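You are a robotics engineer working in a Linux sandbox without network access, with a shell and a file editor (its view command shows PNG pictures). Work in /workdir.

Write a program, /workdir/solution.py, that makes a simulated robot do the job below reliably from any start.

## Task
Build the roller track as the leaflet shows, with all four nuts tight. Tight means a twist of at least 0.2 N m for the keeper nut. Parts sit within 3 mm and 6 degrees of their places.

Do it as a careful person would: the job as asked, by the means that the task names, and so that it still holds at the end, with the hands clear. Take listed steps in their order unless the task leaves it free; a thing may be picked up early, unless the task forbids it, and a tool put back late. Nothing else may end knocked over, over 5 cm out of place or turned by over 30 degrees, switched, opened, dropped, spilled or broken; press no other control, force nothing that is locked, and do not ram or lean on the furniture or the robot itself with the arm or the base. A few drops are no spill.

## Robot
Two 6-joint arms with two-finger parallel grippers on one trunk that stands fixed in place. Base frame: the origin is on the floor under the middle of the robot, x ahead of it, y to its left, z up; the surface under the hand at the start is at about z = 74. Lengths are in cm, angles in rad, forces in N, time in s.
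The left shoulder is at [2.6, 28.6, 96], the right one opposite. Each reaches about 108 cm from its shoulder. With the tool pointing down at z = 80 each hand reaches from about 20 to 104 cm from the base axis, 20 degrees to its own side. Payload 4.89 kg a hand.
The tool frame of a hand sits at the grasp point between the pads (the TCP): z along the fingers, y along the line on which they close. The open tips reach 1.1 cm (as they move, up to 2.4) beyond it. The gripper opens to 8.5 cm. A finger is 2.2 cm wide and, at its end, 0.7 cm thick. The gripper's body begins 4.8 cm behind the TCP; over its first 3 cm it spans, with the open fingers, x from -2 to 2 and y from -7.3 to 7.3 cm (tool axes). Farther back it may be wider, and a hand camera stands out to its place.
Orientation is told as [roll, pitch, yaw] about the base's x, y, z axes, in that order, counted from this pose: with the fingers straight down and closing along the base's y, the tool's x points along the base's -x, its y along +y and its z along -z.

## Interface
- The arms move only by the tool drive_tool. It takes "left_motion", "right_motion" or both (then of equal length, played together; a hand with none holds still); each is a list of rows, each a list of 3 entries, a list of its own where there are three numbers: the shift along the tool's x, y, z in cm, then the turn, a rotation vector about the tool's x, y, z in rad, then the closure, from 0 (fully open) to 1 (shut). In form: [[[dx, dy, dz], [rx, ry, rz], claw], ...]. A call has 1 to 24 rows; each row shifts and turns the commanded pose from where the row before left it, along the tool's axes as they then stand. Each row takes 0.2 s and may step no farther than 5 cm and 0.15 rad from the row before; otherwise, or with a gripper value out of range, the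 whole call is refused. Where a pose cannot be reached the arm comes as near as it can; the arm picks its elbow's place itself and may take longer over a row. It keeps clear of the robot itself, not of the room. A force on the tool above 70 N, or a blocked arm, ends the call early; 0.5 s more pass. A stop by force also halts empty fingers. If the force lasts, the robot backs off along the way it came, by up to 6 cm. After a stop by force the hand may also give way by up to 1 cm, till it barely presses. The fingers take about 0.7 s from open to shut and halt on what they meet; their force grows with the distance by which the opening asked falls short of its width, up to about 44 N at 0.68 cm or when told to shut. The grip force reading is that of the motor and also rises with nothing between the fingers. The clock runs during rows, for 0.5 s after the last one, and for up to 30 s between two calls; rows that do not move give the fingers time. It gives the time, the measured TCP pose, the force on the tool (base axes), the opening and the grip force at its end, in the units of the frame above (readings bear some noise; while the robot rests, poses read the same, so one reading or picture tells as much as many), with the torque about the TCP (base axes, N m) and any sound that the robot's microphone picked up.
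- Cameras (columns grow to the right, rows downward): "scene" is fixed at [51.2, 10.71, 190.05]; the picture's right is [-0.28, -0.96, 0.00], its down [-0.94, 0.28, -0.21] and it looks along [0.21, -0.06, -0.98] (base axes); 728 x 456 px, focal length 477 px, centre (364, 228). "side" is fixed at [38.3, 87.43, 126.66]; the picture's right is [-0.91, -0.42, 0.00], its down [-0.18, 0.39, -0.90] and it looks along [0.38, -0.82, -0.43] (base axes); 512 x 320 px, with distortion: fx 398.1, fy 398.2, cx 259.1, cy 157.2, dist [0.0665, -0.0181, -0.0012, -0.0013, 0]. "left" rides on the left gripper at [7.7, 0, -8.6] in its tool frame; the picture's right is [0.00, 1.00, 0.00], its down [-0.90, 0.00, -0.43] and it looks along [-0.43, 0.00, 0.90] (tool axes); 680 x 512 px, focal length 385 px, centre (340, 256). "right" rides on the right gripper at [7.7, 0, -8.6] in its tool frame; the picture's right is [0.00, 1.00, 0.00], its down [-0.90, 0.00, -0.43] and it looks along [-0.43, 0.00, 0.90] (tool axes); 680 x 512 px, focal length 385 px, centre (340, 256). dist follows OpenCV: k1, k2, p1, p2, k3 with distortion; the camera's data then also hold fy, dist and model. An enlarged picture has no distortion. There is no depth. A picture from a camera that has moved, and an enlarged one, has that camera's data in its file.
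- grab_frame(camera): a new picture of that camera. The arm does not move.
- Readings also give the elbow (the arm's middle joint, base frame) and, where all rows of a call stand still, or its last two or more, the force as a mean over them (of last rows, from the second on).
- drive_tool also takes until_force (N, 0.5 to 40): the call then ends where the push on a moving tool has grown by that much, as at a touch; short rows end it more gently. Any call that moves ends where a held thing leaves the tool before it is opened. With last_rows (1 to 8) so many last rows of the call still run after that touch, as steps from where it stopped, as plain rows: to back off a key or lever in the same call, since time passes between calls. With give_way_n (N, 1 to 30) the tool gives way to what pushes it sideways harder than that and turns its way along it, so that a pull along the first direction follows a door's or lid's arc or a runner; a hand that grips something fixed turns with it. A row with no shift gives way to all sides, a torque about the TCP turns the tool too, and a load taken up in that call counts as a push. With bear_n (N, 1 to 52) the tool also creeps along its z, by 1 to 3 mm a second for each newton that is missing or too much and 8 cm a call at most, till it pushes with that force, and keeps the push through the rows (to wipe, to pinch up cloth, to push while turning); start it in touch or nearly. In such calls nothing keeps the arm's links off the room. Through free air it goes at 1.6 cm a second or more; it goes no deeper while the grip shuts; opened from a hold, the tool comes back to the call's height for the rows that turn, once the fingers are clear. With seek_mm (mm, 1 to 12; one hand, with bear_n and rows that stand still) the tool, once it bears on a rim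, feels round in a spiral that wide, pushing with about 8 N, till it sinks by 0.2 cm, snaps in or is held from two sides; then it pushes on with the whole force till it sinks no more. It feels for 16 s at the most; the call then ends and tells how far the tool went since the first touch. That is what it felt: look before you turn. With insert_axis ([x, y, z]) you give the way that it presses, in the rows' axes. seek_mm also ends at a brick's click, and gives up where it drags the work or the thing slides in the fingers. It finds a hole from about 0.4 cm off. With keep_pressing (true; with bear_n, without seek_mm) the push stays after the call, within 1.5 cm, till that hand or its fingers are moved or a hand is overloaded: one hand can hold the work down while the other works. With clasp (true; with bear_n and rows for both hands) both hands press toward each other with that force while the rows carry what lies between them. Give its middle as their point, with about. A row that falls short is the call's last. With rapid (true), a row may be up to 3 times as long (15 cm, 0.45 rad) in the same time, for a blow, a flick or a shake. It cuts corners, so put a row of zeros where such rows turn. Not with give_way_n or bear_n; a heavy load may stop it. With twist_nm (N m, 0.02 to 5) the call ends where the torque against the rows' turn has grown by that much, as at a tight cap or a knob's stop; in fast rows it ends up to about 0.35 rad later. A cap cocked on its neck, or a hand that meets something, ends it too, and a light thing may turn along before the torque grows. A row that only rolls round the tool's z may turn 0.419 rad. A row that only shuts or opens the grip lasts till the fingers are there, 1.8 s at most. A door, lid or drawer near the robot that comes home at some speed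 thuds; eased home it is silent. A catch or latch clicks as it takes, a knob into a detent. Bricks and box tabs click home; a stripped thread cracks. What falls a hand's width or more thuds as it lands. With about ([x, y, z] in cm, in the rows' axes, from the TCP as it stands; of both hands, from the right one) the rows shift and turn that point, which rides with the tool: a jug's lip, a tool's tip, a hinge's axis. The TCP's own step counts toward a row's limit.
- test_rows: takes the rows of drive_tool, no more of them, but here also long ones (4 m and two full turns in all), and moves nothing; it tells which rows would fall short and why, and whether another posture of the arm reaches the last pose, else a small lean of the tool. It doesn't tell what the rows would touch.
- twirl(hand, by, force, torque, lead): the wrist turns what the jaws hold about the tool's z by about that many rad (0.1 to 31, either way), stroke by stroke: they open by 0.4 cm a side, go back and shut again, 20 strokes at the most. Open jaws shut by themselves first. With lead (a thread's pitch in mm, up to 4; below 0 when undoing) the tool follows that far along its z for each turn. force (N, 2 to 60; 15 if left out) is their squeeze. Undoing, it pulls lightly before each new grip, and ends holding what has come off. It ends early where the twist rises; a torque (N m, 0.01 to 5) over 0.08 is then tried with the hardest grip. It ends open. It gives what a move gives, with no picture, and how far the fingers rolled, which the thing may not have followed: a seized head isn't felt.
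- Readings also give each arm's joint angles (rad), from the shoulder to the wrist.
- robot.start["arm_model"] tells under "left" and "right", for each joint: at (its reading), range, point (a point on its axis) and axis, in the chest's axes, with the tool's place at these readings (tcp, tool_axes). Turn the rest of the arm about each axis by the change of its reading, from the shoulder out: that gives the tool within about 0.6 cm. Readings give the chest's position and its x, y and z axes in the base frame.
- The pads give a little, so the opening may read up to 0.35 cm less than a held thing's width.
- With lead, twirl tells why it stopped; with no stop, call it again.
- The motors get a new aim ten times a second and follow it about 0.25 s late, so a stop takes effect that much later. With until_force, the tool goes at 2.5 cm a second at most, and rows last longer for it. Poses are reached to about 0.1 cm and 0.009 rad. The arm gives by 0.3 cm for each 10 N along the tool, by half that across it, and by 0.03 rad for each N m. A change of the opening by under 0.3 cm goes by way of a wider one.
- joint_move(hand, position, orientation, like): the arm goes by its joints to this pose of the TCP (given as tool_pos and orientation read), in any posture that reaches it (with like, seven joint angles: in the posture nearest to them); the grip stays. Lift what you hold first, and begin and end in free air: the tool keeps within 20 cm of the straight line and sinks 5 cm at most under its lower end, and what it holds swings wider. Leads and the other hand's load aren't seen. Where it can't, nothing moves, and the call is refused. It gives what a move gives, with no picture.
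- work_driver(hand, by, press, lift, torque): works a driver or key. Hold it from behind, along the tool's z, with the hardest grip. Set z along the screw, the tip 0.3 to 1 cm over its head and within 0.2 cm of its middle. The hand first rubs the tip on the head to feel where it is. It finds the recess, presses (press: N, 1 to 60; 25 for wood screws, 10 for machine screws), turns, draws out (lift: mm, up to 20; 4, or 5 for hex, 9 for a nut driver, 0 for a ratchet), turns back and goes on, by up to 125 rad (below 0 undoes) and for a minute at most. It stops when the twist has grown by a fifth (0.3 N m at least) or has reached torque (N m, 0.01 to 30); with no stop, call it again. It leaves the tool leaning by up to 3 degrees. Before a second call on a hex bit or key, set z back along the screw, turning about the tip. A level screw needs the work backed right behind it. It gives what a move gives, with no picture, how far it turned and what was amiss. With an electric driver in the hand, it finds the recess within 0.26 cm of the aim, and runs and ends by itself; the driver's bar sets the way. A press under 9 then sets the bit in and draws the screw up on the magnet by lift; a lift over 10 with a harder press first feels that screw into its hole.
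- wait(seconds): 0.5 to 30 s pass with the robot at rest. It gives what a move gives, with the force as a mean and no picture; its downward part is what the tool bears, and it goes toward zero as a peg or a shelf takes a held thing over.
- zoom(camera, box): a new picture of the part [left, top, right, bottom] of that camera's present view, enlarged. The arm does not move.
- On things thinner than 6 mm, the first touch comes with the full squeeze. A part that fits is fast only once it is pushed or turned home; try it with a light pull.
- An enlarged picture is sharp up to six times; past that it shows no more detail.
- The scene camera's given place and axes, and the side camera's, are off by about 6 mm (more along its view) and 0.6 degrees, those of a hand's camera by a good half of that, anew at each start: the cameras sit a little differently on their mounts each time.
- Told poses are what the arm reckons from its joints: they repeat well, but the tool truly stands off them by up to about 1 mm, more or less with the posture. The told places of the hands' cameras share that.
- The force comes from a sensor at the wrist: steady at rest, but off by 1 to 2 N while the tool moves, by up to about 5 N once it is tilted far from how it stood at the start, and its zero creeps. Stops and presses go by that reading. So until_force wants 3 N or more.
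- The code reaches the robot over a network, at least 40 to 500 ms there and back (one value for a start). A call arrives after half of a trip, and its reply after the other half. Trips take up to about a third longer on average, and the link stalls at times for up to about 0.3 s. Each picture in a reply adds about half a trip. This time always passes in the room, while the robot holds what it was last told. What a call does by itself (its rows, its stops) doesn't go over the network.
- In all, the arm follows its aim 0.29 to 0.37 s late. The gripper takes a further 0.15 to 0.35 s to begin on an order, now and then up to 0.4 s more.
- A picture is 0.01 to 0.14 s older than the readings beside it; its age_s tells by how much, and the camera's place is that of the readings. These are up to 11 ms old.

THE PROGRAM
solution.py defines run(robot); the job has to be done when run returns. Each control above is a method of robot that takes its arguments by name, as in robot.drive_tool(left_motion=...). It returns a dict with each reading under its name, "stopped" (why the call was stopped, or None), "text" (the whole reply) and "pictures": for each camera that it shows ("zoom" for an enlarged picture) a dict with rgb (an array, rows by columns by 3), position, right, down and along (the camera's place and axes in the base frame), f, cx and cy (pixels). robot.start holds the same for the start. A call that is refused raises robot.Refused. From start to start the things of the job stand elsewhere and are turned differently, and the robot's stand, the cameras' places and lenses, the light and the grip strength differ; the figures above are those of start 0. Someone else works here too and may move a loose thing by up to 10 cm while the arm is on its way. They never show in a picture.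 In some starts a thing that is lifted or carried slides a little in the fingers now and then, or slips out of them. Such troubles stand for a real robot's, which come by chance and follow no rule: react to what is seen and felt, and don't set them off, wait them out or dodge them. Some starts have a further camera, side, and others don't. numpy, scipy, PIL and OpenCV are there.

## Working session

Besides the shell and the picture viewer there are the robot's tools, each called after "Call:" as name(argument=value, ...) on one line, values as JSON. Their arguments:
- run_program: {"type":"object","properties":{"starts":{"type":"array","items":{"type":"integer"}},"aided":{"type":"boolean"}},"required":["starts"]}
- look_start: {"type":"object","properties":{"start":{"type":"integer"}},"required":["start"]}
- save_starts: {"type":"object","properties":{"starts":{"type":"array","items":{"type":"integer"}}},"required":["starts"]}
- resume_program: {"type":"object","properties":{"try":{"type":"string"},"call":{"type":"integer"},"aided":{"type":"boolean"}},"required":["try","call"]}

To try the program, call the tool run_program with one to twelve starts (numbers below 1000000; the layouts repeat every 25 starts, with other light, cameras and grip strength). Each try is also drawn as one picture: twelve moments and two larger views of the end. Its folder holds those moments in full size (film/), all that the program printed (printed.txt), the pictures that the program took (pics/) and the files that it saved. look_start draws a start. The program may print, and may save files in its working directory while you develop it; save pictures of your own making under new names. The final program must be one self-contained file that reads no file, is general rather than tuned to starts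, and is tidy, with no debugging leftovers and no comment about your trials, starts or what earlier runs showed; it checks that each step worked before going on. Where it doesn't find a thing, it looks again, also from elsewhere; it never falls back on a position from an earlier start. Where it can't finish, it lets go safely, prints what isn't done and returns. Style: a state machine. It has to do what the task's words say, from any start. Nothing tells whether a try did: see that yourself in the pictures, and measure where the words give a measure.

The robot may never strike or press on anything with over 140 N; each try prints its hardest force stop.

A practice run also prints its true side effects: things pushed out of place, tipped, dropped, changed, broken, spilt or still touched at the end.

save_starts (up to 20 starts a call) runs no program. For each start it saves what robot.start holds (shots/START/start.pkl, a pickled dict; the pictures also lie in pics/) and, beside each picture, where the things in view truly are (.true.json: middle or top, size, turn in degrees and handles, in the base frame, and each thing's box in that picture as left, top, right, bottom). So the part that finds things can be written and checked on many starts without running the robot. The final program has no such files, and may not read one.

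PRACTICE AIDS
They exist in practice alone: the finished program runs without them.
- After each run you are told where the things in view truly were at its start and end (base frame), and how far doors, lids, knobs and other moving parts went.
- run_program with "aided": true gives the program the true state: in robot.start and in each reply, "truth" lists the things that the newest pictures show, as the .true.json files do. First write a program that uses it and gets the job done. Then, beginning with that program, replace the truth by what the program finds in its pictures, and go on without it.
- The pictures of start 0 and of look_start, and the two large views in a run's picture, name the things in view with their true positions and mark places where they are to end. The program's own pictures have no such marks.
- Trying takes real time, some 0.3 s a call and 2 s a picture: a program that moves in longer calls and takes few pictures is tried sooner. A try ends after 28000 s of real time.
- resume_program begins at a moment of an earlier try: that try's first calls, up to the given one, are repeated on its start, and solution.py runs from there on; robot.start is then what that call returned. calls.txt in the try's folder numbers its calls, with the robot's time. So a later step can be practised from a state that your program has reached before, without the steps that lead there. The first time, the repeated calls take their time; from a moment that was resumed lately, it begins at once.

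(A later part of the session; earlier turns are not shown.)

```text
right [71.4 -1.6 94.7] 4 True [-0.06  0.05  0.14] [-0.002 -0.002  0.   ] roll [1.62] 1.621 36.2 None
right [91.3  0.  92.4] 12 True [-0.03  0.    0.05] [ 0.004 -0.002  0.002] roll [0.33] 0.33 40.4 None
right [ 48. -38. 108.] 14 True [-0.02 -0.01  0.04] [ 0.    -0.005  0.   ] roll [-0.23] -0.229 45.0 None
left [84.9  4.3 91.9] 12 True [ 0.07 -0.04  0.11] [-0.001  0.003 -0.002] roll [-0.03] 0.031 48.4 None
left [86.2  5.  91.9] 13 True [ 0.07 -0.06  0.14] [0.002 0.    0.003] roll [1.55] -1.557 52.6 None
left [85.7  2.9 91.9] 26 True [-0.04  0.01  0.12] [-0.002 -0.     0.004] roll [-1.61] 1.609 60.4 None
left [73.9 25.5 94.7] 6 True [-0.02 -0.03 -0.04] [-0.    -0.     0.002] roll [-1.54] 1.539 63.5 None
left [96.1 25.4 94.7] 5 True [-0.02 -0.03  0.01] [-0.    -0.003  0.005] roll [-2.09] 2.087 66.2 None
left [95.7 48.1 94.7] 6 True [-0.03 -0.04 -0.04] [-0.003  0.001 -0.002] roll [-2.1] 2.1 69.1 None
left [72.7 48.1 94.7] 6 True [ 0.02 -0.06 -0.01] [-0.002 -0.001 -0.002] roll [-2.] 2.004 72.8 None
16 things

start 4: the program ran to its end; ended at 48 s after 36 calls; force stops 0; side effects: none; picture: runs/006_start4/film.png
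truly, at the start (base frame, cm): bearing block middle [38.1, -62.6, 75.1], turned 23.0 degrees; bearing block middle [52.6, -83.6, 75.1], turned 28.0 degrees; bearing block middle [46.7, -79.1, 75.1], turned 26.0 degrees; bearing block middle [31.6, -82.4, 75.1], turned -15.0 degrees; bearing block middle [41.1, -67.9, 75.1], turned -34.0 degrees; bearing block middle [33.7, -74.6, 75.1], turned -92.0 degrees; track roller middle [93.9, -42.9, 75.9], turned 50.0 degrees; track roller middle [102.0, -33.5, 75.9], turned -68.0 degrees; track roller middle [84.5, -16.8, 75.9], turned -87.0 degrees; keeper bar middle [50.9, -43.4, 74.5], turned -132.0 degrees; guide roller middle [66.1, -29.4, 76.0], turned 99.0 degrees; keeper bar middle [57.5, -45.4, 74.5], turned -137.0 degrees; guide roller middle [70.8, -24.0, 76.0], turned -147.0 degrees; length stop middle [46.2, -65.1, 77.7], turned -100.0 degrees; keeper nut middle [38.8, -55.2, 74.8], turned -180.0 degrees; keeper nut middle [30.8, -70.4, 74.8], turned -154.0 degrees
truly, at the end (base frame, cm): bearing block middle [38.1, -62.6, 75.1], turned 23.0 degrees; bearing block middle [52.6, -83.6, 75.1], turned 28.0 degrees; bearing block middle [46.7, -79.1, 75.1], turned 26.0 degrees; bearing block middle [31.6, -82.4, 75.1], turned -15.0 degrees; bearing block middle [41.1, -67.9, 75.1], turned -34.0 degrees; bearing block middle [33.7, -74.6, 75.1], turned -92.0 degrees; track roller middle [93.9, -42.9, 75.9], turned 50.0 degrees; track roller middle [102.0, -33.5, 75.9], turned -68.0 degrees; track roller middle [84.5, -16.8, 75.9], turned -87.0 degrees; keeper bar middle [50.9, -43.4, 74.5], turned -132.0 degrees; guide roller middle [66.1, -29.4, 76.0], turned 99.0 degrees; keeper bar middle [57.5, -45.4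, 74.5], turned -137.0 degrees; guide roller middle [70.8, -24.0, 76.0], turned -147.0 degrees; length stop middle [46.2, -65.1, 77.7], turned -100.0 degrees; keeper nut middle [38.8, -55.2, 74.8], turned -180.0 degrees; keeper nut middle [30.8, -70.4, 74.8], turned -154.0 degrees
plate [ 66.67987411 -53.31174871  74.84976066] [-1.07695670e-03  1.89084765e-04 -7.86169776e-01] leaflet [ 1.19353539e+01 -2.77426061e+00  5.16686607e-04] [-1.03854085e-05 -7.49934285e-06  5.95452354e-02]
left [ 48.  38. 108.] 11 True [-0.07  0.    0.  ] [ 0.003 -0.002  0.   ] roll [0.23] -0.23 4.0 None
right [ 26.3 -78.8  94.8] 8 True [ 0.03 -0.04  0.06] [-0.003  0.004 -0.002] roll [-0.77] -0.771 6.3 None
right [ 42.7 -94.7  94.8] 6 True [-0.03 -0.02 -0.03] [-0.003 -0.001  0.003] roll [-0.84] -0.838 8.5 None
right [ 59.  -78.1  94.7] 6 True [ 0.05  0.06 -0.02] [ 0.     0.002 -0.002] roll [-0.74] -0.742 10.6 None
right [ 42.8 -61.8  94.7] 6 True [ 0.05 -0.08  0.08] [ 0.    -0.001  0.   ] roll [-0.72] -0.728 12.7 None
right [ 62.9 -55.6  91.9] 5 True [0.09 0.03 0.06] [ 0.002  0.003 -0.004] roll [0.06] 0.054 14.6 None
right [ 63.3 -57.1  91.9] 13 True [0.06 0.08 0.02] [-0.     0.002  0.002] roll [-1.53] -1.531 18.1 None
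right [ 64.4 -55.2  91.9] 26 True [-0.01 -0.06  0.07] [-0.002 -0.002  0.001] roll [1.65] 1.648 25.0 None
right [ 55.3 -44.1  94.7] 4 True [-0.06 -0.1   0.05] [ 0.002 -0.001  0.002] roll [1.67] 1.674 26.8 None
right [ 78.1 -65.3  94.7] 9 True [0.07 0.05 0.06] [ 0.002  0.001 -0.001] roll [0.51] 0.513 29.6 None
right [ 48. -38. 108.] 10 True [ 0.09 -0.01  0.02] [ 0.003 -0.004 -0.002] roll [-0.23] -0.23 32.5 None
left [ 63.8 -40.6  87.1] 19 True [ 0.26 -0.04  0.09] [-0.004  0.007  0.004] roll [0.2] -0.201 37.2 None
left [ 69.5 -39.1  87.1] 6 True [-0.02  0.09  0.04] [ 0.004 -0.004 -0.001] roll [0.78] -0.777 39.4 None
left [ 59.6 -44.8  87.1] 11 True [-1.48  3.39  1.3 ] [0.218 0.079 0.28 ] roll [-0.33] -0.033 41.8 None
left [ 48.  38. 108.] 19 True [-14.95 -80.31  20.76] [ 0.28  -0.605  0.848] roll [0.23] -0.033 43.0 None
right [ 76.7 -27.5  94.7] 8 True [32.59 -2.76 -6.66] [-0.027 -0.208  0.259] roll [-0.22] -0.229 44.0 None
right [ 92.2 -42.8  94.7] 11 True [20.36 40.72 -9.24] [-0.109 -0.19   1.041] roll [-1.15] -0.229 45.1 None
right [ 98.4 -30.4  92.3] 12 True [ 42.29   5.69 -32.01] [0.045 0.347 0.257] roll [-0.29] -0.229 46.3 None
right [ 90.4 -10.5  94.7] 20 True [ -7.53  49.43 -15.2 ] [-0.246 -0.102  2.344] roll [-2.11] -0.229 47.4 None
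16 things

start 5: the program ran to its end; ended at 73 s after 36 calls; force stops 0; side effects: none; picture: runs/006_start5/film.png
truly, at the start (base frame, cm): bearing block middle [104.8, -35.4, 75.1], turned -138.0 degrees; bearing block middle [81.5, -36.9, 75.1], turned -91.0 degrees; bearing block middle [91.9, -34.3, 75.1], turned -47.0 degrees; bearing block middle [95.3, -15.6, 75.1], turned 84.0 degrees; bearing block middle [74.0, -26.2, 75.1], turned 118.0 degrees; bearing block middle [68.2, -45.0, 75.1], turned -138.0 degrees; track roller middle [86.0, 22.2, 76.6], turned -26.0 degrees; track roller middle [86.5, 32.9, 76.7], turned -90.0 degrees; track roller middle [68.7, 45.2, 75.9], turned -132.0 degrees; keeper bar middle [65.4, 19.3, 74.5], turned 86.0 degrees; guide roller middle [102.8, 37.1, 76.0], turned 37.0 degrees; keeper bar middle [70.6, -5.2, 74.5], turned -91.0 degrees; guide roller middle [93.0, 45.5, 76.0], turned -10.0 degrees; length stop middle [91.6, -41.7, 77.7], turned -20.0 degrees; keeper nut middle [65.6, -37.7, 74.8], turned 86.0 degrees; keeper nut middle [96.6, -21.8, 74.8], turned 116.0 degrees
truly, at the end (base frame, cm): bearing block middle [104.8, -35.4, 75.1], turned -138.0 degrees; bearing block middle [81.5, -36.9, 75.1], turned -91.0 degrees; bearing block middle [91.9, -34.3, 75.1], turned -47.0 degrees; bearing block middle [95.3, -15.6, 75.1], turned 84.0 degrees; bearing block middle [74.0, -26.2, 75.1], turned 118.0 degrees; bearing block middle [68.2, -45.0, 75.1], turned -138.0 degrees; track roller middle [86.0, 22.2, 76.6], turned -26.0 degrees; track roller middle [86.5, 32.9, 76.7], turned -90.0 degrees; track roller middle [68.7, 45.2, 75.9], turned -132.0 degrees; keeper bar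 middle [65.4, 19.3, 74.5], turned 86.0 degrees; guide roller middle [102.8, 37.1, 76.0], turned 37.0 degrees; keeper bar middle [70.6, -5.2, 74.5], turned -91.0 degrees; guide roller middle [93.0, 45.5, 76.0], turned -10.0 degrees; length stop middle [91.6, -41.7, 77.7], turned -20.0 degrees; keeper nut middle [65.6, -37.7, 74.8], turned 86.0 degrees; keeper nut middle [96.6, -21.8, 74.8], turned 116.0 degrees
plate [86.55740782  0.7227702  73.8338198 ] [ 0.00022408 -0.00026038 -0.00139073] leaflet [ 1.89623405e+01 -1.25536042e+01 -3.39288044e-05] [-3.45831464e-08  6.36431691e-06  1.62314917e-01]
left [ 48.  38. 108.] 5 True [-0.01  0.03 -0.05] [ 0.004 -0.004 -0.002] roll [0.23] -0.23 2.9 None
right [ 76.  -46.7  94.7] 6 True [-0.   -0.01 -0.04] [-0.002 -0.001 -0.002] roll [0.] 0.0 5.1 None
right [ 96.7 -47.6  94.7] 16 True [ 0.08 -0.03  0.04] [-0.003 -0.001 -0.003] roll [1.84] 1.834 9.9 None
right [ 96.7 -24.6  94.7] 6 True [ 0.08 -0.07  0.06] [-0.001 -0.003 -0.003] roll [2.1] 2.098 12.8 None
right [ 73.7 -24.6  94.7] 6 True [0.17 0.1  0.  ] [-0.001 -0.001 -0.003] roll [2.1] 2.098 16.5 None
right [85.5 -3.6 91.9] 20 True [-0.11 -0.   -0.02] [0.    0.    0.004] roll [0.04] 0.04 23.0 None
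right [86.8 -4.3 91.9] 13 True [ 0.07 -0.07 -0.04] [-0.    -0.002 -0.001] roll [-1.55] -1.55 27.2 None
right [86.3 -2.2 91.9] 26 True [-0.06  0.08 -0.01] [ 0.003 -0.002 -0.002] roll [1.62] 1.618 35.0 None
right [72.  -0.8 94.7] 4 True [-0.03  0.03 -0.09] [-0.004 -0.001 -0.004] roll [1.63] 1.627 37.5 None
right [91.9  0.7 92.4] 12 True [-0.03 -0.03  0.03] [0.001 0.001 0.003] roll [0.33] 0.335 41.6 None
right [ 48. -38. 108.] 14 True [-0.01  0.02  0.06] [-0.007 -0.005 -0.004] roll [-0.23] -0.236 46.0 None
left [85.5  5.  91.9] 12 True [ 0.06 -0.05  0.17] [-0.006  0.005  0.   ] roll [-0.02] 0.023 49.4 None
left [86.8  5.8 91.9] 13 True [ 0.05 -0.04  0.24] [0.004 0.    0.001] roll [1.56] -1.566 53.6 None
left [86.3  3.7 91.9] 26 True [-0.07  0.03 -0.02] [0.002 0.    0.005] roll [-1.6] 1.597 61.4 None
left [74.6 26.3 94.7] 6 True [-0.02 -0.05  0.04] [ 0.004 -0.     0.005] roll [-1.53] 1.527 64.2 None
left [96.8 26.1 94.7] 5 True [-0.03 -0.04  0.05] [-0.005  0.001  0.   ] roll [-2.08] 2.08 67.1 None
left [96.5 48.8 94.7] 6 True [ 0.06 -0.04 -0.02] [-0.005 -0.    -0.002] roll [-2.09] 2.093 69.9 None
left [73.5 48.8 94.7] 6 True [-0.02  0.02  0.04] [-0.002  0.002 -0.002] roll [-2.] 1.995 72.7 None
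16 things

start 6: the program ran to its end; ended at 69 s after 35 calls; force stops 0; side effects: none; picture: runs/006_start6/film.png
truly, at the start (base frame, cm): bearing block middle [68.9, -59.7, 75.1], turned -115.0 degrees; bearing block middle [69.2, -30.8, 75.1], turned 107.0 degrees; bearing block middle [76.2, -31.9, 75.1], turned 107.0 degrees; bearing block middle [84.0, -29.1, 75.1], turned 143.0 degrees; bearing block middle [96.8, -8.0, 75.1], turned -76.0 degrees; bearing block middle [96.8, -41.9, 75.1], turned -53.0 degrees; track roller middle [71.9, 22.0, 75.9], turned -89.0 degrees; track roller middle [102.6, 30.3, 75.9], turned 170.0 degrees; track roller middle [89.3, 46.8, 75.9], turned -134.0 degrees; keeper bar middle [65.6, -1.5, 74.5], turned -91.0 degrees; guide roller middle [100.1, 5.7, 76.0], turned 78.0 degrees; keeper bar middle [71.7, -3.1, 74.5], turned -90.0 degrees; guide roller middle [76.0, 28.2, 76.0], turned 62.0 degrees; length stop middle [88.7, -39.2, 77.7], turned 77.0 degrees; keeper nut middle [70.6, -49.5, 74.8], turned -9.0 degrees; keeper nut middle [67.6, -37.4, 74.8], turned -21.0 degrees
truly, at the end (base frame, cm): bearing block middle [68.9, -59.7, 75.1], turned -115.0 degrees; bearing block middle [69.2, -30.8, 75.1], turned 107.0 degrees; bearing block middle [76.2, -31.9, 75.1], turned 107.0 degrees; bearing block middle [84.0, -29.1, 75.1], turned 143.0 degrees; bearing block middle [96.8, -8.0, 75.1], turned -76.0 degrees; bearing block middle [96.8, -41.9, 75.1], turned -53.0 degrees; track roller middle [71.9, 22.0, 75.9], turned -89.0 degrees; track roller middle [102.6, 30.3, 75.9], turned 170.0 degrees; track roller middle [89.3, 46.8, 75.9], turned -134.0 degrees; keeper bar middle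 [65.6, -1.5, 74.5], turned -91.0 degrees; guide roller middle [100.1, 5.7, 76.0], turned 78.0 degrees; keeper bar middle [71.7, -3.1, 74.5], turned -90.0 degrees; guide roller middle [76.0, 28.2, 76.0], turned 62.0 degrees; length stop middle [88.7, -39.2, 77.7], turned 77.0 degrees; keeper nut middle [70.6, -49.5, 74.8], turned -9.0 degrees; keeper nut middle [67.6, -37.4, 74.8], turned -21.0 degrees
plate [85.06462905 -4.81308484 74.16328062] [-5.11299496e-05 -2.11815543e-05  6.04605515e-03] leaflet [ 2.21560640e+01 -4.77178874e+00  1.77210244e-06] [-8.94008022e-07  3.01793119e-06  4.37697221e-03]
left [ 48.  38. 108.] 7 True [ 0.01  0.01 -0.05] [ 0.002 -0.003  0.   ] roll [0.23] -0.23 3.2 None
right [ 74.9 -51.9  94.7] 4 True [ 0.01 -0.05  0.02] [ 0.002 -0.    -0.002] roll [-0.31] -0.309 5.0 None
right [ 95.9 -50.2  94.7] 16 True [0.01 0.06 0.03] [ 0.001 -0.001  0.004] roll [-2.03] -2.03 9.5 None
right [ 95.4 -27.4  94.7] 6 True [ 0.06 -0.03  0.01] [-0.001  0.006  0.003] roll [-2.04] -2.035 11.9 None
right [ 72.4 -27.5  94.7] 6 True [ 0.   -0.03 -0.03] [-0.    -0.001  0.001] roll [-2.02] -2.016 15.4 None
right [84.  -9.1 91.9] 16 True [-0.07  0.04 -0.04] [-0.002  0.002 -0.   ] roll [-0.02] -0.023 19.9 None
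right [85.4 -9.9 91.9] 13 True [ 0.    0.02 -0.17] [-0.002  0.002  0.004] roll [-1.61] -1.602 24.6 None
right [84.8 -7.8 91.9] 26 True [ 0.04  0.05 -0.03] [ 0.002 -0.002 -0.004] roll [1.56] 1.56 31.9 None
right [70.5 -6.4 94.7] 4 True [-0.02  0.04 -0.02] [-0.004  0.002 -0.003] roll [1.56] 1.557 34.0 None
right [90.7 -2.2 92.4] 10 True [ 0.   -0.02 -0.05] [-0.002  0.002  0.   ] roll [0.58] 0.579 37.5 None
right [ 48. -38. 108.] 13 True [ 0.04  0.   -0.03] [-0.003 -0.005  0.002] roll [-0.23] -0.23 41.5 None
left [84.  -0.5 91.9] 13 True [ 0.   -0.07  0.08] [ 0.002  0.006 -0.002] roll [-0.09] 0.089 45.0 None
left [85.3  0.2 91.9] 13 True [0.01 0.05 0.11] [ 0.    -0.002  0.003] roll [1.5] -1.501 48.9 None
left [84.5 -1.8 91.9] 24 True [-0.05 -0.01  0.12] [-0.004 -0.004 -0.002] roll [-1.41] 1.408 55.1 None
left [73.3 20.6 94.7] 6 True [ 0.09 -0.01  0.11] [-0.    -0.001  0.002] roll [-1.35] 1.351 58.5 None
left [95.1 20.6 94.7] 7 True [-0.06 -0.04  0.05] [ 0.    -0.001 -0.002] roll [-2.15] 2.147 62.1 None
left [94.7 43.4 94.7] 6 True [-0.15 -0.06  0.06] [-0.005  0.002  0.   ] roll [-2.15] 2.147 64.7 None
left [71.7 43.2 94.7] 6 True [0.04 0.01 0.1 ] [-0.005  0.001  0.001] roll [-2.07] 2.07 68.1 None
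16 things

start 7: the program ran to its end; ended at 66 s after 36 calls; force stops 0; side effects: none; picture: runs/006_start7/film.png
truly, at the start (base frame, cm): bearing block middle [77.5, -45.1, 75.1], turned 158.0 degrees; bearing block middle [75.3, -36.7, 75.1], turned 151.0 degrees; bearing block middle [67.3, -20.7, 75.1], turned 57.0 degrees; bearing block middle [97.2, -6.3, 75.1], turned -173.0 degrees; bearing block middle [100.3, -20.3, 75.1], turned 110.0 degrees; bearing block middle [61.5, -19.1, 75.1], turned -175.0 degrees; track roller middle [74.6, 19.9, 75.9], turned -172.0 degrees; track roller middle [86.7, 27.4, 76.2], turned -5.0 degrees; track roller middle [71.7, 31.5, 75.9], turned 83.0 degrees; keeper bar middle [64.9, 6.1, 74.5], turned -86.0 degrees; guide roller middle [107.2, 20.2, 76.0], turned 124.0 degrees; keeper bar middle [71.4, -3.0, 74.5], turned 80.0 degrees; guide roller middle [66.7, 46.5, 76.0], turned -47.0 degrees; length stop middle [85.6, -24.0, 77.7], turned 66.0 degrees; keeper nut middle [77.2, -32.2, 74.8], turned -1.0 degrees; keeper nut middle [99.6, -13.2, 74.8], turned 162.0 degrees
truly, at the end (base frame, cm): bearing block middle [77.5, -45.1, 75.1], turned 158.0 degrees; bearing block middle [75.3, -36.7, 75.1], turned 151.0 degrees; bearing block middle [67.3, -20.7, 75.1], turned 57.0 degrees; bearing block middle [97.2, -6.3, 75.1], turned -173.0 degrees; bearing block middle [100.3, -20.3, 75.1], turned 110.0 degrees; bearing block middle [61.5, -19.1, 75.1], turned -175.0 degrees; track roller middle [74.6, 19.9, 75.9], turned -172.0 degrees; track roller middle [86.7, 27.4, 76.2], turned -5.0 degrees; track roller middle [71.7, 31.5, 75.9], turned 83.0 degrees; keeper bar middle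 [64.9, 6.1, 74.5], turned -86.0 degrees; guide roller middle [107.2, 20.2, 76.0], turned 124.0 degrees; keeper bar middle [71.4, -3.0, 74.5], turned 80.0 degrees; guide roller middle [66.7, 46.5, 76.0], turned -47.0 degrees; length stop middle [85.6, -24.0, 77.7], turned 66.0 degrees; keeper nut middle [77.2, -32.2, 74.8], turned -1.0 degrees; keeper nut middle [99.6, -13.2, 74.8], turned 162.0 degrees
plate [85.81381007 -0.5181259  73.7378021 ] [ 0.00024337 -0.00017256 -0.00057956] leaflet [ 2.03642515e+01 -9.10219815e+00 -4.91928984e-05] [-3.77610890e-06 -2.06431314e-06 -1.75593256e-02]
left [ 48.  38. 108.] 3 True [ 0.01 -0.01  0.  ] [ 0.005 -0.003 -0.002] roll [0.23] -0.23 2.4 None
right [ 75.3 -47.9  94.7] 7 True [ 0.02  0.02 -0.09] [-0.     0.002  0.   ] roll [-0.02] -0.016 4.6 None
right [ 96.  -48.9  94.7] 16 True [ 0.01 -0.1  -0.05] [-0.002 -0.003  0.002] roll [1.82] 1.822 8.9 None
right [ 96.  -25.9  94.7] 6 True [ 0.04  0.08 -0.02] [-0.002  0.002  0.001] roll [2.09] 2.086 11.2 None
right [ 73.  -25.9  94.7] 6 True [-0.01 -0.02 -0.01] [-0.005  0.006 -0.   ] roll [2.08] 2.08 13.6 None
right [84.8 -4.8 91.9] 20 True [-0.05 -0.01 -0.11] [-0.002  0.    -0.001] roll [0.03] 0.023 18.8 None
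right [86.1 -5.6 91.9] 13 True [ 0.04 -0.06 -0.02] [-0.004  0.001  0.004] roll [-1.56] -1.555 22.6 None
right [85.5 -3.5 91.9] 26 True [ 0.03  0.08 -0.07] [-0.     0.002  0.   ] roll [1.61] 1.607 29.6 None
right [71.2 -2.  94.7] 4 True [-0.06  0.01 -0.02] [-0.002  0.003 -0.002] roll [1.62] 1.614 31.6 None
right [91.5  2.  92.4] 10 True [-0.03 -0.03 -0.03] [ 0.002  0.004 -0.002] roll [0.62] 0.618 34.7 None
right [ 48. -38. 108.] 14 True [ 0.02 -0.02  0.02] [0. 0. 0.] roll [-0.23] -0.229 38.9 None
left [84.8  3.8 91.9] 12 True [0.1  0.03 0.1 ] [-0.004  0.005 -0.004] roll [-0.04] 0.04 42.9 None
left [86.1  4.5 91.9] 13 True [-0.08  0.01  0.18] [-0.002  0.002  0.003] roll [1.55] -1.55 47.5 None
left [85.5  2.4 91.9] 26 True [-0.07  0.02 -0.02] [ 0.002  0.003 -0.   ] roll [-1.62] 1.618 54.6 None
left [73.8 25.1 94.7] 6 True [-0.05 -0.04  0.01] [ 0.005 -0.001  0.002] roll [-1.55] 1.548 57.1 None
left [96.  24.8 94.7] 5 True [ 0.13 -0.01 -0.07] [ 0.001 -0.     0.003] roll [-2.1] 2.096 60.0 None
left [95.7 47.6 94.7] 6 True [ 0.08 -0.04  0.08] [ 0.004 -0.     0.007] roll [-2.1] 2.1 63.2 None
left [72.7 47.6 94.7] 6 True [ 0.04 -0.04  0.01] [ 0.001  0.002 -0.004] roll [-2.01] 2.012 65.5 None
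16 things

start 9: the program ran to its end; ended at 64 s after 36 calls; force stops 0; side effects: none; picture: runs/006_start9/film.png
truly, at the start (base frame, cm): bearing block middle [98.1, 0.1, 75.1], turned 173.0 degrees; bearing block middle [71.6, -37.5, 75.1], turned -27.0 degrees; bearing block middle [100.0, -23.6, 75.1], turned 75.0 degrees; bearing block middle [79.5, -33.0, 75.1], turned 15.0 degrees; bearing block middle [66.1, -30.8, 75.1], turned -122.0 degrees; bearing block middle [98.3, -5.3, 75.1], turned 85.0 degrees; track roller middle [102.5, 8.9, 75.9], turned 151.0 degrees; track roller middle [71.8, 35.3, 75.9], turned -72.0 degrees; track roller middle [94.9, 38.2, 75.9], turned -168.0 degrees; keeper bar middle [65.5, 10.8, 74.5], turned -95.0 degrees; guide roller middle [74.4, 23.7, 76.0], turned 3.0 degrees; keeper bar middle [70.8, -6.7, 74.5], turned -90.0 degrees; guide roller middle [92.0, 50.4, 76.0], turned -15.0 degrees; length stop middle [72.5, -26.6, 77.7], turned -11.0 degrees; keeper nut middle [85.3, -46.4, 74.8], turned 92.0 degrees; keeper nut middle [86.3, -26.7, 74.8], turned -60.0 degrees
truly, at the end (base frame, cm): bearing block middle [98.1, 0.1, 75.1], turned 173.0 degrees; bearing block middle [71.6, -37.5, 75.1], turned -27.0 degrees; bearing block middle [100.0, -23.6, 75.1], turned 75.0 degrees; bearing block middle [79.5, -33.0, 75.1], turned 15.0 degrees; bearing block middle [66.1, -30.8, 75.1], turned -122.0 degrees; bearing block middle [98.3, -5.3, 75.1], turned 85.0 degrees; track roller middle [102.5, 8.9, 75.9], turned 151.0 degrees; track roller middle [71.8, 35.3, 75.9], turned -72.0 degrees; track roller middle [94.9, 38.2, 75.9], turned -168.0 degrees; keeper bar middle [65.5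, 10.8, 74.5], turned -95.0 degrees; guide roller middle [74.4, 23.7, 76.0], turned 3.0 degrees; keeper bar middle [70.8, -6.7, 74.5], turned -90.0 degrees; guide roller middle [92.0, 50.4, 76.0], turned -15.0 degrees; length stop middle [72.5, -26.6, 77.7], turned -11.0 degrees; keeper nut middle [85.3, -46.4, 74.8], turned 92.0 degrees; keeper nut middle [86.3, -26.7, 74.8], turned -60.0 degrees
plate [85.0399624   1.10828994 73.84427428] [2.14876440e-04 4.95220584e-05 2.61037034e-03] leaflet [2.07930625e+01 3.55108330e+00 7.75779025e-05] [-1.47039672e-06 -1.94246566e-06 -7.88450830e-02]
left [ 48.  38. 108.] 4 True [-0.02  0.   -0.01] [ 0.004 -0.002  0.   ] roll [0.23] -0.23 2.6 None
right [ 74.5 -46.7  94.7] 8 True [-0.02 -0.01 -0.07] [ 0.002  0.002 -0.001] roll [0.24] 0.236 5.2 None
right [ 95.4 -47.2  94.7] 13 True [-0.   -0.02 -0.03] [ 0.002 -0.003  0.002] roll [1.84] 1.838 9.1 None
right [ 95.7 -24.4  94.7] 6 True [-0.    0.03 -0.04] [-0.     0.001  0.001] roll [1.83] 1.833 11.5 None
right [ 72.7 -24.4  94.7] 6 True [-0.02  0.04  0.07] [-0.003  0.004  0.003] roll [1.83] 1.829 14.0 None
right [84.  -3.2 91.9] 18 True [ 0.02 -0.    0.03] [ 0.002 -0.004 -0.003] roll [0.05] 0.044 18.9 None
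right [85.3 -3.9 91.9] 13 True [ 0.02 -0.07  0.05] [0.004 0.    0.002] roll [-1.54] -1.536 22.7 None
right [84.8 -1.8 91.9] 26 True [-0.    0.05  0.08] [ 0.002 -0.004  0.002] roll [1.63] 1.63 30.1 None
right [70.4 -0.4 94.7] 4 True [-0.06 -0.03  0.06] [-0.004 -0.006  0.002] roll [1.64] 1.644 32.1 None
right [90.7  3.6 92.4] 10 True [ 0.07  0.06 -0.02] [ 0.     0.    -0.002] roll [0.64] 0.639 35.4 None
right [ 48. -38. 108.] 14 True [-0.05 -0.05  0.15] [-0.004 -0.003  0.002] roll [-0.23] -0.23 39.5 None
left [84.   5.4 91.9] 12 True [0.1  0.   0.18] [-0.007  0.005 -0.002] roll [-0.02] 0.026 42.8 None
left [85.3  6.2 91.9] 13 True [ 0.01  0.1  -0.03] [ 0.    -0.004  0.001] roll [1.56] -1.566 46.6 None
left [84.7  4.1 91.9] 26 True [-0.04  0.02  0.02] [0.    0.    0.004] roll [-1.6] 1.6 53.9 None
left [73.  26.6 94.7] 6 True [-0.    0.03 -0.02] [0.007 0.004 0.002] roll [-1.52] 1.522 56.4 None
left [95.6 26.6 94.7] 6 True [0.04 0.06 0.08] [-0.007  0.002  0.002] roll [-1.8] 1.801 58.9 None
left [95.1 49.5 94.7] 6 True [-0.06 -0.02  0.02] [-0.     0.004  0.001] roll [-1.81] 1.806 61.5 None
left [72.1 49.4 94.7] 6 True [ 0.02  0.04 -0.08] [0.005 0.004 0.001] roll [-1.71] 1.703 63.9 None
16 things

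start 10: the program ran to its end; ended at 73 s after 35 calls; force stops 0; side effects: none; picture: runs/006_start10/film.png
truly, at the start (base frame, cm): bearing block middle [92.2, -27.6, 75.1], turned 156.0 degrees; bearing block middle [68.2, -43.6, 75.1], turned 93.0 degrees; bearing block middle [87.2, -57.2, 75.1], turned 93.0 degrees; bearing block middle [99.1, -1.1, 75.1], turned -29.0 degrees; bearing block middle [78.5, -39.4, 75.1], turned -110.0 degrees; bearing block middle [80.2, -34.9, 75.1], turned -153.0 degrees; track roller middle [66.8, 27.9, 75.9], turned -21.0 degrees; track roller middle [67.8, 7.7, 75.9], turned 19.0 degrees; track roller middle [89.6, 41.0, 75.9], turned 135.0 degrees; keeper bar middle [63.7, -5.2, 74.5], turned -95.0 degrees; guide roller middle [95.9, 18.7, 76.0], turned -6.0 degrees; keeper bar middle [75.3, 17.5, 74.5], turned -98.0 degrees; guide roller middle [100.3, 13.4, 76.0], turned 123.0 degrees; length stop middle [102.1, -38.3, 77.7], turned 77.0 degrees; keeper nut middle [65.8, -25.6, 74.8], turned 24.0 degrees; keeper nut middle [70.2, -11.5, 74.8], turned -174.0 degrees
truly, at the end (base frame, cm): bearing block middle [92.2, -27.6, 75.1], turned 156.0 degrees; bearing block middle [68.2, -43.6, 75.1], turned 93.0 degrees; bearing block middle [87.2, -57.2, 75.1], turned 93.0 degrees; bearing block middle [99.1, -1.1, 75.1], turned -29.0 degrees; bearing block middle [78.5, -39.4, 75.1], turned -110.0 degrees; bearing block middle [80.2, -34.9, 75.1], turned -153.0 degrees; track roller middle [66.8, 27.9, 75.9], turned -21.0 degrees; track roller middle [67.8, 7.7, 75.9], turned 19.0 degrees; track roller middle [89.6, 41.0, 75.9], turned 135.0 degrees; keeper bar middle [63.7, -5.2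, 74.5], turned -95.0 degrees; guide roller middle [95.9, 18.7, 76.0], turned -6.0 degrees; keeper bar middle [75.3, 17.5, 74.5], turned -98.0 degrees; guide roller middle [100.3, 13.4, 76.0], turned 123.0 degrees; length stop middle [102.1, -38.3, 77.7], turned 77.0 degrees; keeper nut middle [65.8, -25.6, 74.8], turned 24.0 degrees; keeper nut middle [70.2, -11.5, 74.8], turned -174.0 degrees
plate [85.25355816 -5.33202349 74.20068594] [-0.00021981 -0.00014439  0.00384643] leaflet [ 2.09549035e+01 -1.83070360e+00  5.56397450e-05] [-3.73498106e-06 -3.92025749e-06  7.59567506e-02]
left [ 48.  38. 108.] 6 True [ 0.06 -0.02  0.05] [ 0.005 -0.002  0.   ] roll [0.23] -0.23 3.2 None
right [ 74.9 -52.8  94.7] 7 True [-0.   -0.04 -0.07] [ 0.001  0.001 -0.004] roll [-0.08] -0.084 5.6 None
right [ 95.7 -53.6  94.7] 16 True [-0.03 -0.08  0.  ] [-0.001  0.002  0.004] roll [1.77] 1.768 10.4 None
right [ 95.9 -30.8  94.7] 6 True [-0.02  0.04 -0.01] [-0.002  0.002  0.   ] roll [1.76] 1.756 13.6 None
right [ 72.9 -30.9  94.7] 6 True [0.03 0.08 0.04] [-0.002  0.004  0.   ] roll [1.73] 1.726 17.3 None
right [84.2 -9.6 91.9] 18 True [-0.02 -0.04 -0.02] [-0.002  0.004 -0.   ] roll [-0.03] -0.03 23.4 None
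right [ 85.5 -10.4  91.9] 13 True [ 0.   -0.02 -0.05] [-0.    -0.002 -0.003] roll [-1.61] -1.614 27.8 None
right [85.  -8.3 91.9] 26 True [-0.01 -0.01  0.02] [ 0.002 -0.003 -0.005] roll [1.56] 1.552 35.6 None
right [70.7 -6.9 94.7] 4 True [ 0.01 -0.05  0.01] [-0.     0.001  0.   ] roll [1.55] 1.553 38.4 None
right [90.9 -2.8 92.4] 10 True [-0.02 -0.02 -0.  ] [ 0.001 -0.002 -0.004] roll [0.57] 0.569 42.1 None
right [ 48. -38. 108.] 13 True [ 0.01 -0.03  0.04] [ 0.    -0.005  0.002] roll [-0.23] -0.229 46.6 None
left [84.2 -1.1 91.9] 13 True [ 0.01 -0.    0.16] [-0.003  0.007 -0.004] roll [-0.09] 0.094 50.3 None
left [85.2 -0.2 91.9] 11 True [-0.01 -0.01  0.06] [-0.002  0.004 -0.002] roll [1.23] -1.227 54.1 None
left [84.3 -1.9 91.9] 18 True [-0.06  0.02  0.06] [-0.003  0.002 -0.001] roll [-0.88] 0.885 59.4 None
left [74.3 19.7 94.7] 6 True [0.05 0.08 0.07] [0.002 0.001 0.   ] roll [-0.85] 0.848 62.2 None
left [95.4 20.1 94.7] 11 True [-0.09 -0.03  0.05] [-0.002 -0.003  0.   ] roll [-2.15] 2.152 66.2 None
left [95.  42.8 94.7] 6 True [-0.09  0.03 -0.01] [-0.     0.006  0.   ] roll [-2.16] 2.157 69.0 None
left [72.  42.7 94.7] 6 True [-0.12  0.05  0.07] [0.005 0.002 0.   ] roll [-2.08] 2.082 71.9 None
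16 things

start 11: the program ran to its end; ended at 62 s after 36 calls; force stops 0; side effects: none; picture: runs/006_start11/film.png
truly, at the start (base frame, cm): bearing block middle [68.9, -32.4, 75.1], turned 31.0 degrees; bearing block middle [83.7, -28.3, 75.1], turned -109.0 degrees; bearing block middle [66.8, -44.6, 75.1], turned 170.0 degrees; bearing block middle [88.2, -44.9, 75.1], turned -120.0 degrees; bearing block middle [98.7, -16.0, 75.1], turned 153.0 degrees; bearing block middle [70.7, -17.5, 75.1], turned 170.0 degrees; track roller middle [70.5, 45.2, 75.9], turned -43.0 degrees; track roller middle [86.5, 13.5, 76.9], turned 19.0 degrees; track roller middle [94.4, 46.9, 75.9], turned -71.0 degrees; keeper bar middle [66.0, 4.6, 74.5], turned 105.0 degrees; guide roller middle [106.8, 34.3, 76.0], turned -79.0 degrees; keeper bar middle [73.3, 16.7, 74.5], turned -88.0 degrees; guide roller middle [75.9, 34.3, 76.0], turned -106.0 degrees; length stop middle [93.0, -22.1, 77.7], turned 68.0 degrees; keeper nut middle [102.5, -34.5, 74.8], turned -4.0 degrees; keeper nut middle [75.7, -28.4, 74.8], turned -14.0 degrees
truly, at the end (base frame, cm): bearing block middle [68.9, -32.4, 75.1], turned 31.0 degrees; bearing block middle [83.7, -28.3, 75.1], turned -109.0 degrees; bearing block middle [66.8, -44.6, 75.1], turned 170.0 degrees; bearing block middle [88.2, -44.9, 75.1], turned -120.0 degrees; bearing block middle [98.7, -16.0, 75.1], turned 153.0 degrees; bearing block middle [70.7, -17.5, 75.1], turned 170.0 degrees; track roller middle [70.5, 45.2, 75.9], turned -43.0 degrees; track roller middle [86.5, 13.5, 76.9], turned 19.0 degrees; track roller middle [94.4, 46.9, 75.9], turned -71.0 degrees; keeper bar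 middle [66.0, 4.6, 74.5], turned 105.0 degrees; guide roller middle [106.8, 34.3, 76.0], turned -79.0 degrees; keeper bar middle [73.3, 16.7, 74.5], turned -88.0 degrees; guide roller middle [75.9, 34.3, 76.0], turned -106.0 degrees; length stop middle [93.0, -22.1, 77.7], turned 68.0 degrees; keeper nut middle [102.5, -34.5, 74.8], turned -4.0 degrees; keeper nut middle [75.7, -28.4, 74.8], turned -14.0 degrees
plate [84.56736061  0.3365155  74.07906066] [-4.04364978e-06  1.76305290e-04 -4.29828309e-03] leaflet [1.89092767e+01 1.36655349e-01 7.56696277e-05] [ 6.92709517e-06 -2.45078897e-06 -7.21837850e-02]
left [ 48.  38. 108.] 5 True [ 0.   -0.03 -0.02] [ 0.004 -0.004 -0.002] roll [0.23] -0.227 2.5 None
right [ 73.9 -47.   94.7] 6 True [ 0.03 -0.02 -0.04] [-0.003 -0.001  0.   ] roll [-0.01] -0.01 4.5 None
right [ 95.4 -45.1  94.7] 16 True [-0.07 -0.01 -0.04] [-0.002  0.002  0.002] roll [-1.7] -1.7 8.9 None
right [ 94.7 -22.4  94.7] 6 True [-0.05  0.04  0.05] [-0.003  0.002 -0.005] roll [-1.98] -1.984 11.1 None
right [ 71.7 -22.3  94.7] 6 True [-0.01  0.05  0.05] [ 0.003  0.002 -0.004] roll [-1.94] -1.941 13.3 None
right [83.5 -3.9 91.9] 16 True [ 0.08 -0.04  0.03] [ 0.    -0.002  0.004] roll [0.04] 0.042 17.4 None
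right [84.8 -4.7 91.9] 13 True [-0.05 -0.    0.  ] [ 0.002 -0.    -0.003] roll [-1.54] -1.548 21.0 None
right [84.3 -2.6 91.9] 26 True [ 0.01 -0.04 -0.02] [-0.    -0.004 -0.002] roll [1.62] 1.621 27.9 None
right [70.  -1.1 94.7] 4 True [-0.07 -0.03  0.06] [-0.002  0.002  0.   ] roll [1.63] 1.634 29.9 None
right [90.2  2.8 92.4] 10 True [-0.01  0.02 -0.02] [-0.006  0.001 -0.002] roll [0.63] 0.63 32.8 None
right [ 48. -38. 108.] 14 True [0.03 0.02 0.05] [-0.004 -0.009 -0.002] roll [-0.23] -0.234 36.6 None
left [83.5  4.6 91.9] 12 True [0.01 0.09 0.13] [-0.004  0.    -0.004] roll [-0.03] 0.035 40.7 None
left [84.9  5.4 91.9] 13 True [0.1  0.05 0.08] [-0.002 -0.001  0.003] roll [1.55] -1.559 44.2 None
left [84.3  3.3 91.9] 26 True [-0.05  0.04  0.13] [0.002 0.    0.002] roll [-1.61] 1.611 52.0 None
left [72.7 26.  94.7] 6 True [-0.02 -0.04  0.09] [-0.004 -0.001  0.004] roll [-1.53] 1.529 55.0 None
left [95.3 25.8 94.7] 6 True [ 0.07 -0.02  0.08] [-0.006 -0.     0.002] roll [-1.81] 1.813 57.2 None
left [95.  48.6 94.7] 6 True [-0.02 -0.05  0.04] [-0.004  0.004  0.001] roll [-1.82] 1.815 59.4 None
left [72.  48.7 94.7] 6 True [-0.02 -0.01  0.08] [0.005 0.002 0.001] roll [-1.71] 1.712 61.6 None
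16 things

start 12: the program ran to its end; ended at 67 s after 35 calls; force stops 0; side effects: none; picture: runs/006_start12/film.png
truly, at the start (base frame, cm): bearing block middle [98.6, 2.0, 75.1], turned -117.0 degrees; bearing block middle [80.8, -42.1, 75.1], turned 32.0 degrees; bearing block middle [88.4, -23.0, 75.1], turned -104.0 degrees; bearing block middle [74.7, -46.4, 75.1], turned 30.0 degrees; bearing block middle [99.5, -36.8, 75.1], turned 70.0 degrees; bearing block middle [72.3, -39.3, 75.1], turned 150.0 degrees; track roller middle [72.6, 15.5, 76.4], turned -83.0 degrees; track roller middle [73.7, 33.8, 75.9], turned 166.0 degrees; track roller middle [85.4, 16.1, 76.9], turned -14.0 degrees; keeper bar middle [64.7, -5.3, 74.5], turned 81.0 degrees; guide roller middle [66.3, 33.5, 76.0], turned -145.0 degrees; keeper bar middle [71.5, 0.0, 74.5], turned -90.0 degrees; guide roller middle [65.8, 25.4, 76.0], turned 57.0 degrees; length stop middle [82.5, -23.6, 77.7], turned -143.0 degrees; keeper nut middle [89.6, -47.7, 74.8], turned -113.0 degrees; keeper nut middle [77.5, -29.1, 74.8], turned 143.0 degrees
truly, at the end (base frame, cm): bearing block middle [98.6, 2.0, 75.1], turned -117.0 degrees; bearing block middle [80.8, -42.1, 75.1], turned 32.0 degrees; bearing block middle [88.4, -23.0, 75.1], turned -104.0 degrees; bearing block middle [74.7, -46.4, 75.1], turned 30.0 degrees; bearing block middle [99.5, -36.8, 75.1], turned 70.0 degrees; bearing block middle [72.3, -39.3, 75.1], turned 150.0 degrees; track roller middle [72.6, 15.5, 76.4], turned -83.0 degrees; track roller middle [73.7, 33.8, 75.9], turned 166.0 degrees; track roller middle [85.4, 16.1, 76.9], turned -14.0 degrees; keeper bar middle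 [64.7, -5.3, 74.5], turned 81.0 degrees; guide roller middle [66.3, 33.5, 76.0], turned -145.0 degrees; keeper bar middle [71.5, 0.0, 74.5], turned -90.0 degrees; guide roller middle [65.8, 25.4, 76.0], turned 57.0 degrees; length stop middle [82.5, -23.6, 77.7], turned -143.0 degrees; keeper nut middle [89.6, -47.7, 74.8], turned -113.0 degrees; keeper nut middle [77.5, -29.1, 74.8], turned 143.0 degrees
plate [86.65036696 -1.71975537 75.0406841 ] [-0.00045263 -0.00016221  0.00802456] leaflet [ 2.03630907e+01 -6.03987136e+00  2.23536679e-05] [-2.06708450e-06 -1.67506537e-06  1.13659049e-01]
left [ 48.  38. 108.] 5 True [-0.01  0.02  0.01] [0.003 0.    0.   ] roll [0.23] -0.23 3.0 None
right [ 76.5 -49.2  94.7] 5 True [-0.04 -0.06  0.03] [-0.    -0.001  0.   ] roll [-0.03] -0.028 5.1 None
right [ 96.9 -49.7  94.7] 18 True [ 0.04 -0.02 -0.02] [ 0. -0. -0.] roll [2.08] 2.084 10.1 None
right [ 97.1 -27.   94.7] 6 True [ 0.04 -0.03  0.04] [-0.004 -0.003 -0.001] roll [2.07] 2.073 12.8 None
right [ 74.1 -27.2  94.7] 6 True [-0.01  0.03 -0.01] [ 0. -0. -0.] roll [2.06] 2.059 15.4 None
right [85.6 -6.  91.9] 20 True [-0.1  -0.02 -0.04] [ 0.    -0.002  0.005] roll [0.01] 0.014 20.8 None
right [87.  -6.8 91.9] 13 True [ 0.01 -0.04 -0.09] [-0.002 -0.004 -0.001] roll [-1.57] -1.578 24.8 None
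right [86.4 -4.7 91.9] 26 True [-0.04 -0.02 -0.06] [-0.002  0.002 -0.005] roll [1.59] 1.587 32.4 None
right [72.1 -3.4 94.7] 4 True [-0.03 -0.03 -0.02] [-0.    -0.001  0.   ] roll [1.6] 1.595 34.5 None
right [92.3  0.9 92.4] 10 True [-0.06  0.06 -0.04] [-0.002  0.005  0.   ] roll [0.61] 0.606 38.1 None
right [ 48. -38. 108.] 14 True [-0.06 -0.03  0.  ] [-0.005 -0.007 -0.   ] roll [-0.23] -0.232 42.4 None
left [85.6  2.6 91.9] 13 True [-0.02 -0.06  0.01] [-0.005  0.002  0.   ] roll [-0.05] 0.049 45.9 None
left [86.9  3.3 91.9] 13 True [ 0.03 -0.04  0.02] [-0.002  0.002 -0.002] roll [1.54] -1.536 49.9 None
left [86.1  1.3 91.9] 24 True [0.   0.03 0.02] [-0.002 -0.     0.002] roll [-1.37] 1.367 56.1 None
left [74.9 23.7 94.7] 6 True [-0.06  0.01  0.06] [0.005 0.002 0.002] roll [-1.3] 1.3 58.9 None
left [96.7 23.7 94.7] 7 True [-0.03 -0.01  0.07] [-0.002 -0.003  0.   ] roll [-2.11] 2.11 61.8 None
left [96.2 46.5 94.7] 6 True [ 0.04 -0.05 -0.01] [-0.001 -0.001  0.004] roll [-2.12] 2.117 64.4 None
left [73.2 46.3 94.7] 6 True [ 0.06 -0.05  0.01] [ 0.002 -0.001  0.003] roll [-2.03] 2.032 67.0 None
16 things

start 13: the program ran to its end; ended at 59 s after 36 calls; force stops 0; side effects: none; picture: runs/006_start13/film.png
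truly, at the start (base frame, cm): bearing block middle [40.8, -76.2, 75.1], turned 171.0 degrees; bearing block middle [65.5, -84.4, 75.1], turned 174.0 degrees; bearing block middle [35.0, -61.8, 75.1], turned 117.0 degrees; bearing block middle [58.6, -80.2, 75.1], turned -95.0 degrees; bearing block middle [38.7, -54.0, 75.1], turned 138.0 degrees; bearing block middle [14.8, -81.9, 75.1], turned 119.0 degrees; track roller middle [69.7, -35.1, 75.9], turned 133.0 degrees; track roller middle [100.6, -35.0, 75.9], turned -125.0 degrees; track roller middle [81.2, -14.0, 75.9], turned 13.0 degrees; keeper bar middle [60.2, -32.0, 74.5], turned 37.0 degrees; guide roller middle [90.2, -44.2, 76.0], turned 135.0 degrees; keeper bar middle [51.1, -50.5, 74.5], turned -132.0 degrees; guide roller middle [98.8, -20.3, 76.0], turned 140.0 degrees; length stop middle [22.5, -73.2, 77.7], turned 119.0 degrees; keeper nut middle [28.5, -59.9, 74.8], turned -5.0 degrees; keeper nut middle [31.1, -85.2, 74.8], turned 34.0 degrees
truly, at the end (base frame, cm): bearing block middle [40.8, -76.2, 75.1], turned 171.0 degrees; bearing block middle [65.5, -84.4, 75.1], turned 174.0 degrees; bearing block middle [35.0, -61.8, 75.1], turned 117.0 degrees; bearing block middle [58.6, -80.2, 75.1], turned -95.0 degrees; bearing block middle [38.7, -54.0, 75.1], turned 138.0 degrees; bearing block middle [14.8, -81.9, 75.1], turned 119.0 degrees; track roller middle [69.7, -35.1, 75.9], turned 133.0 degrees; track roller middle [100.6, -35.0, 75.9], turned -125.0 degrees; track roller middle [81.2, -14.0, 75.9], turned 13.0 degrees; keeper bar middle [60.2, -32.0, 74.5], turned 37.0 degrees; guide roller middle [90.2, -44.2, 76.0], turned 135.0 degrees; keeper bar middle [51.1, -50.5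, 74.5], turned -132.0 degrees; guide roller middle [98.8, -20.3, 76.0], turned 140.0 degrees; length stop middle [22.5, -73.2, 77.7], turned 119.0 degrees; keeper nut middle [28.5, -59.9, 74.8], turned -5.0 degrees; keeper nut middle [31.1, -85.2, 74.8], turned 34.0 degrees
plate [ 62.10817437 -55.88631052  74.682336  ] [-7.94255412e-04  4.32297633e-04 -7.89950868e-01] leaflet [ 2.10805565e+01  1.21829736e+01 -1.99996947e-05] [-9.67118415e-06 -2.94322487e-05 -7.04396587e-02]
left [ 48.  38. 108.] 9 True [ 0.05 -0.05  0.01] [0.005 0.    0.   ] roll [0.23] -0.23 3.7 None
right [ 21.8 -80.   94.7] 4 True [0.08 0.05 0.01] [ 0.003  0.001 -0.   ] roll [-1.65] -1.649 5.2 None
right [ 37.8 -96.   94.7] 6 True [-0.03 -0.04  0.04] [ 0.     0.002 -0.   ] roll [-1.7] -1.696 7.3 None
right [ 53.9 -79.5  94.7] 6 True [-0.03 -0.07 -0.07] [-0.002  0.004 -0.001] roll [-1.59] -1.585 9.4 None
right [ 37.7 -63.1  94.7] 6 True [ 0.   -0.01  0.03] [ 0.002 -0.     0.   ] roll [-1.59] -1.595 11.5 None
right [ 58.3 -58.2  91.9] 11 True [-0.05 -0.03 -0.06] [-0.     0.002  0.003] roll [-0.02] -0.019 14.6 None
right [ 58.7 -59.6  91.9] 13 True [ 0.03 -0.1  -0.07] [-0.005 -0.002 -0.002] roll [-1.61] -1.616 18.1 None
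right [ 59.8 -57.8  91.9] 26 True [-0.02 -0.01 -0.08] [-0.002  0.002 -0.   ] roll [1.57] 1.567 24.9 None
right [ 50.8 -46.6  94.7] 4 True [-0.08  0.08 -0.08] [-0.003 -0.003 -0.   ] roll [1.57] 1.571 26.6 None
right [ 73.4 -67.9  94.7] 9 True [-0.02  0.03  0.02] [ 0.001  0.004 -0.005] roll [0.45] 0.449 29.3 None
right [ 48. -38. 108.] 10 True [ 0.05 -0.08 -0.05] [0.002 0.    0.002] roll [-0.23] -0.229 32.2 None
left [ 59.2 -43.2  87.1] 19 True [0.08 0.1  0.1 ] [-0.002 -0.002 -0.   ] roll [0.15] -0.15 37.5 None
left [ 65.  -41.6  87.1] 6 True [-0.12  0.03  0.08] [0.001 0.001 0.004] roll [0.72] -0.726 40.5 None
left [ 55.1 -47.4  87.1] 11 True [-2.23  5.09  2.03] [0.344 0.099 0.421] roll [-0.38] -0.178 42.7 None
left [ 48.  38. 108.] 20 True [-0.26  0.08  0.17] [ 0.007 -0.005  0.003] roll [0.23] -0.236 47.6 None
right [ 72.2 -30.1  94.7] 7 True [ 0.1  -0.09 -0.14] [-0.007  0.001 -0.001] roll [-0.26] -0.264 50.6 None
right [ 88.5 -46.8  94.7] 6 True [ 0.04 -0.09 -0.02] [-0.004 -0.001 -0.007] roll [-0.2] -0.213 52.8 None
right [ 97.1 -32.2  93.7] 4 True [-0.04  0.01 -0.08] [-0.     0.002 -0.   ] roll [-0.31] -0.312 54.7 None
right [ 87.  -12.7  94.7] 11 True [ 0.01 -0.04  0.03] [ 0.001 -0.005  0.004] roll [-1.32] -1.318 58.7 None
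16 things
```

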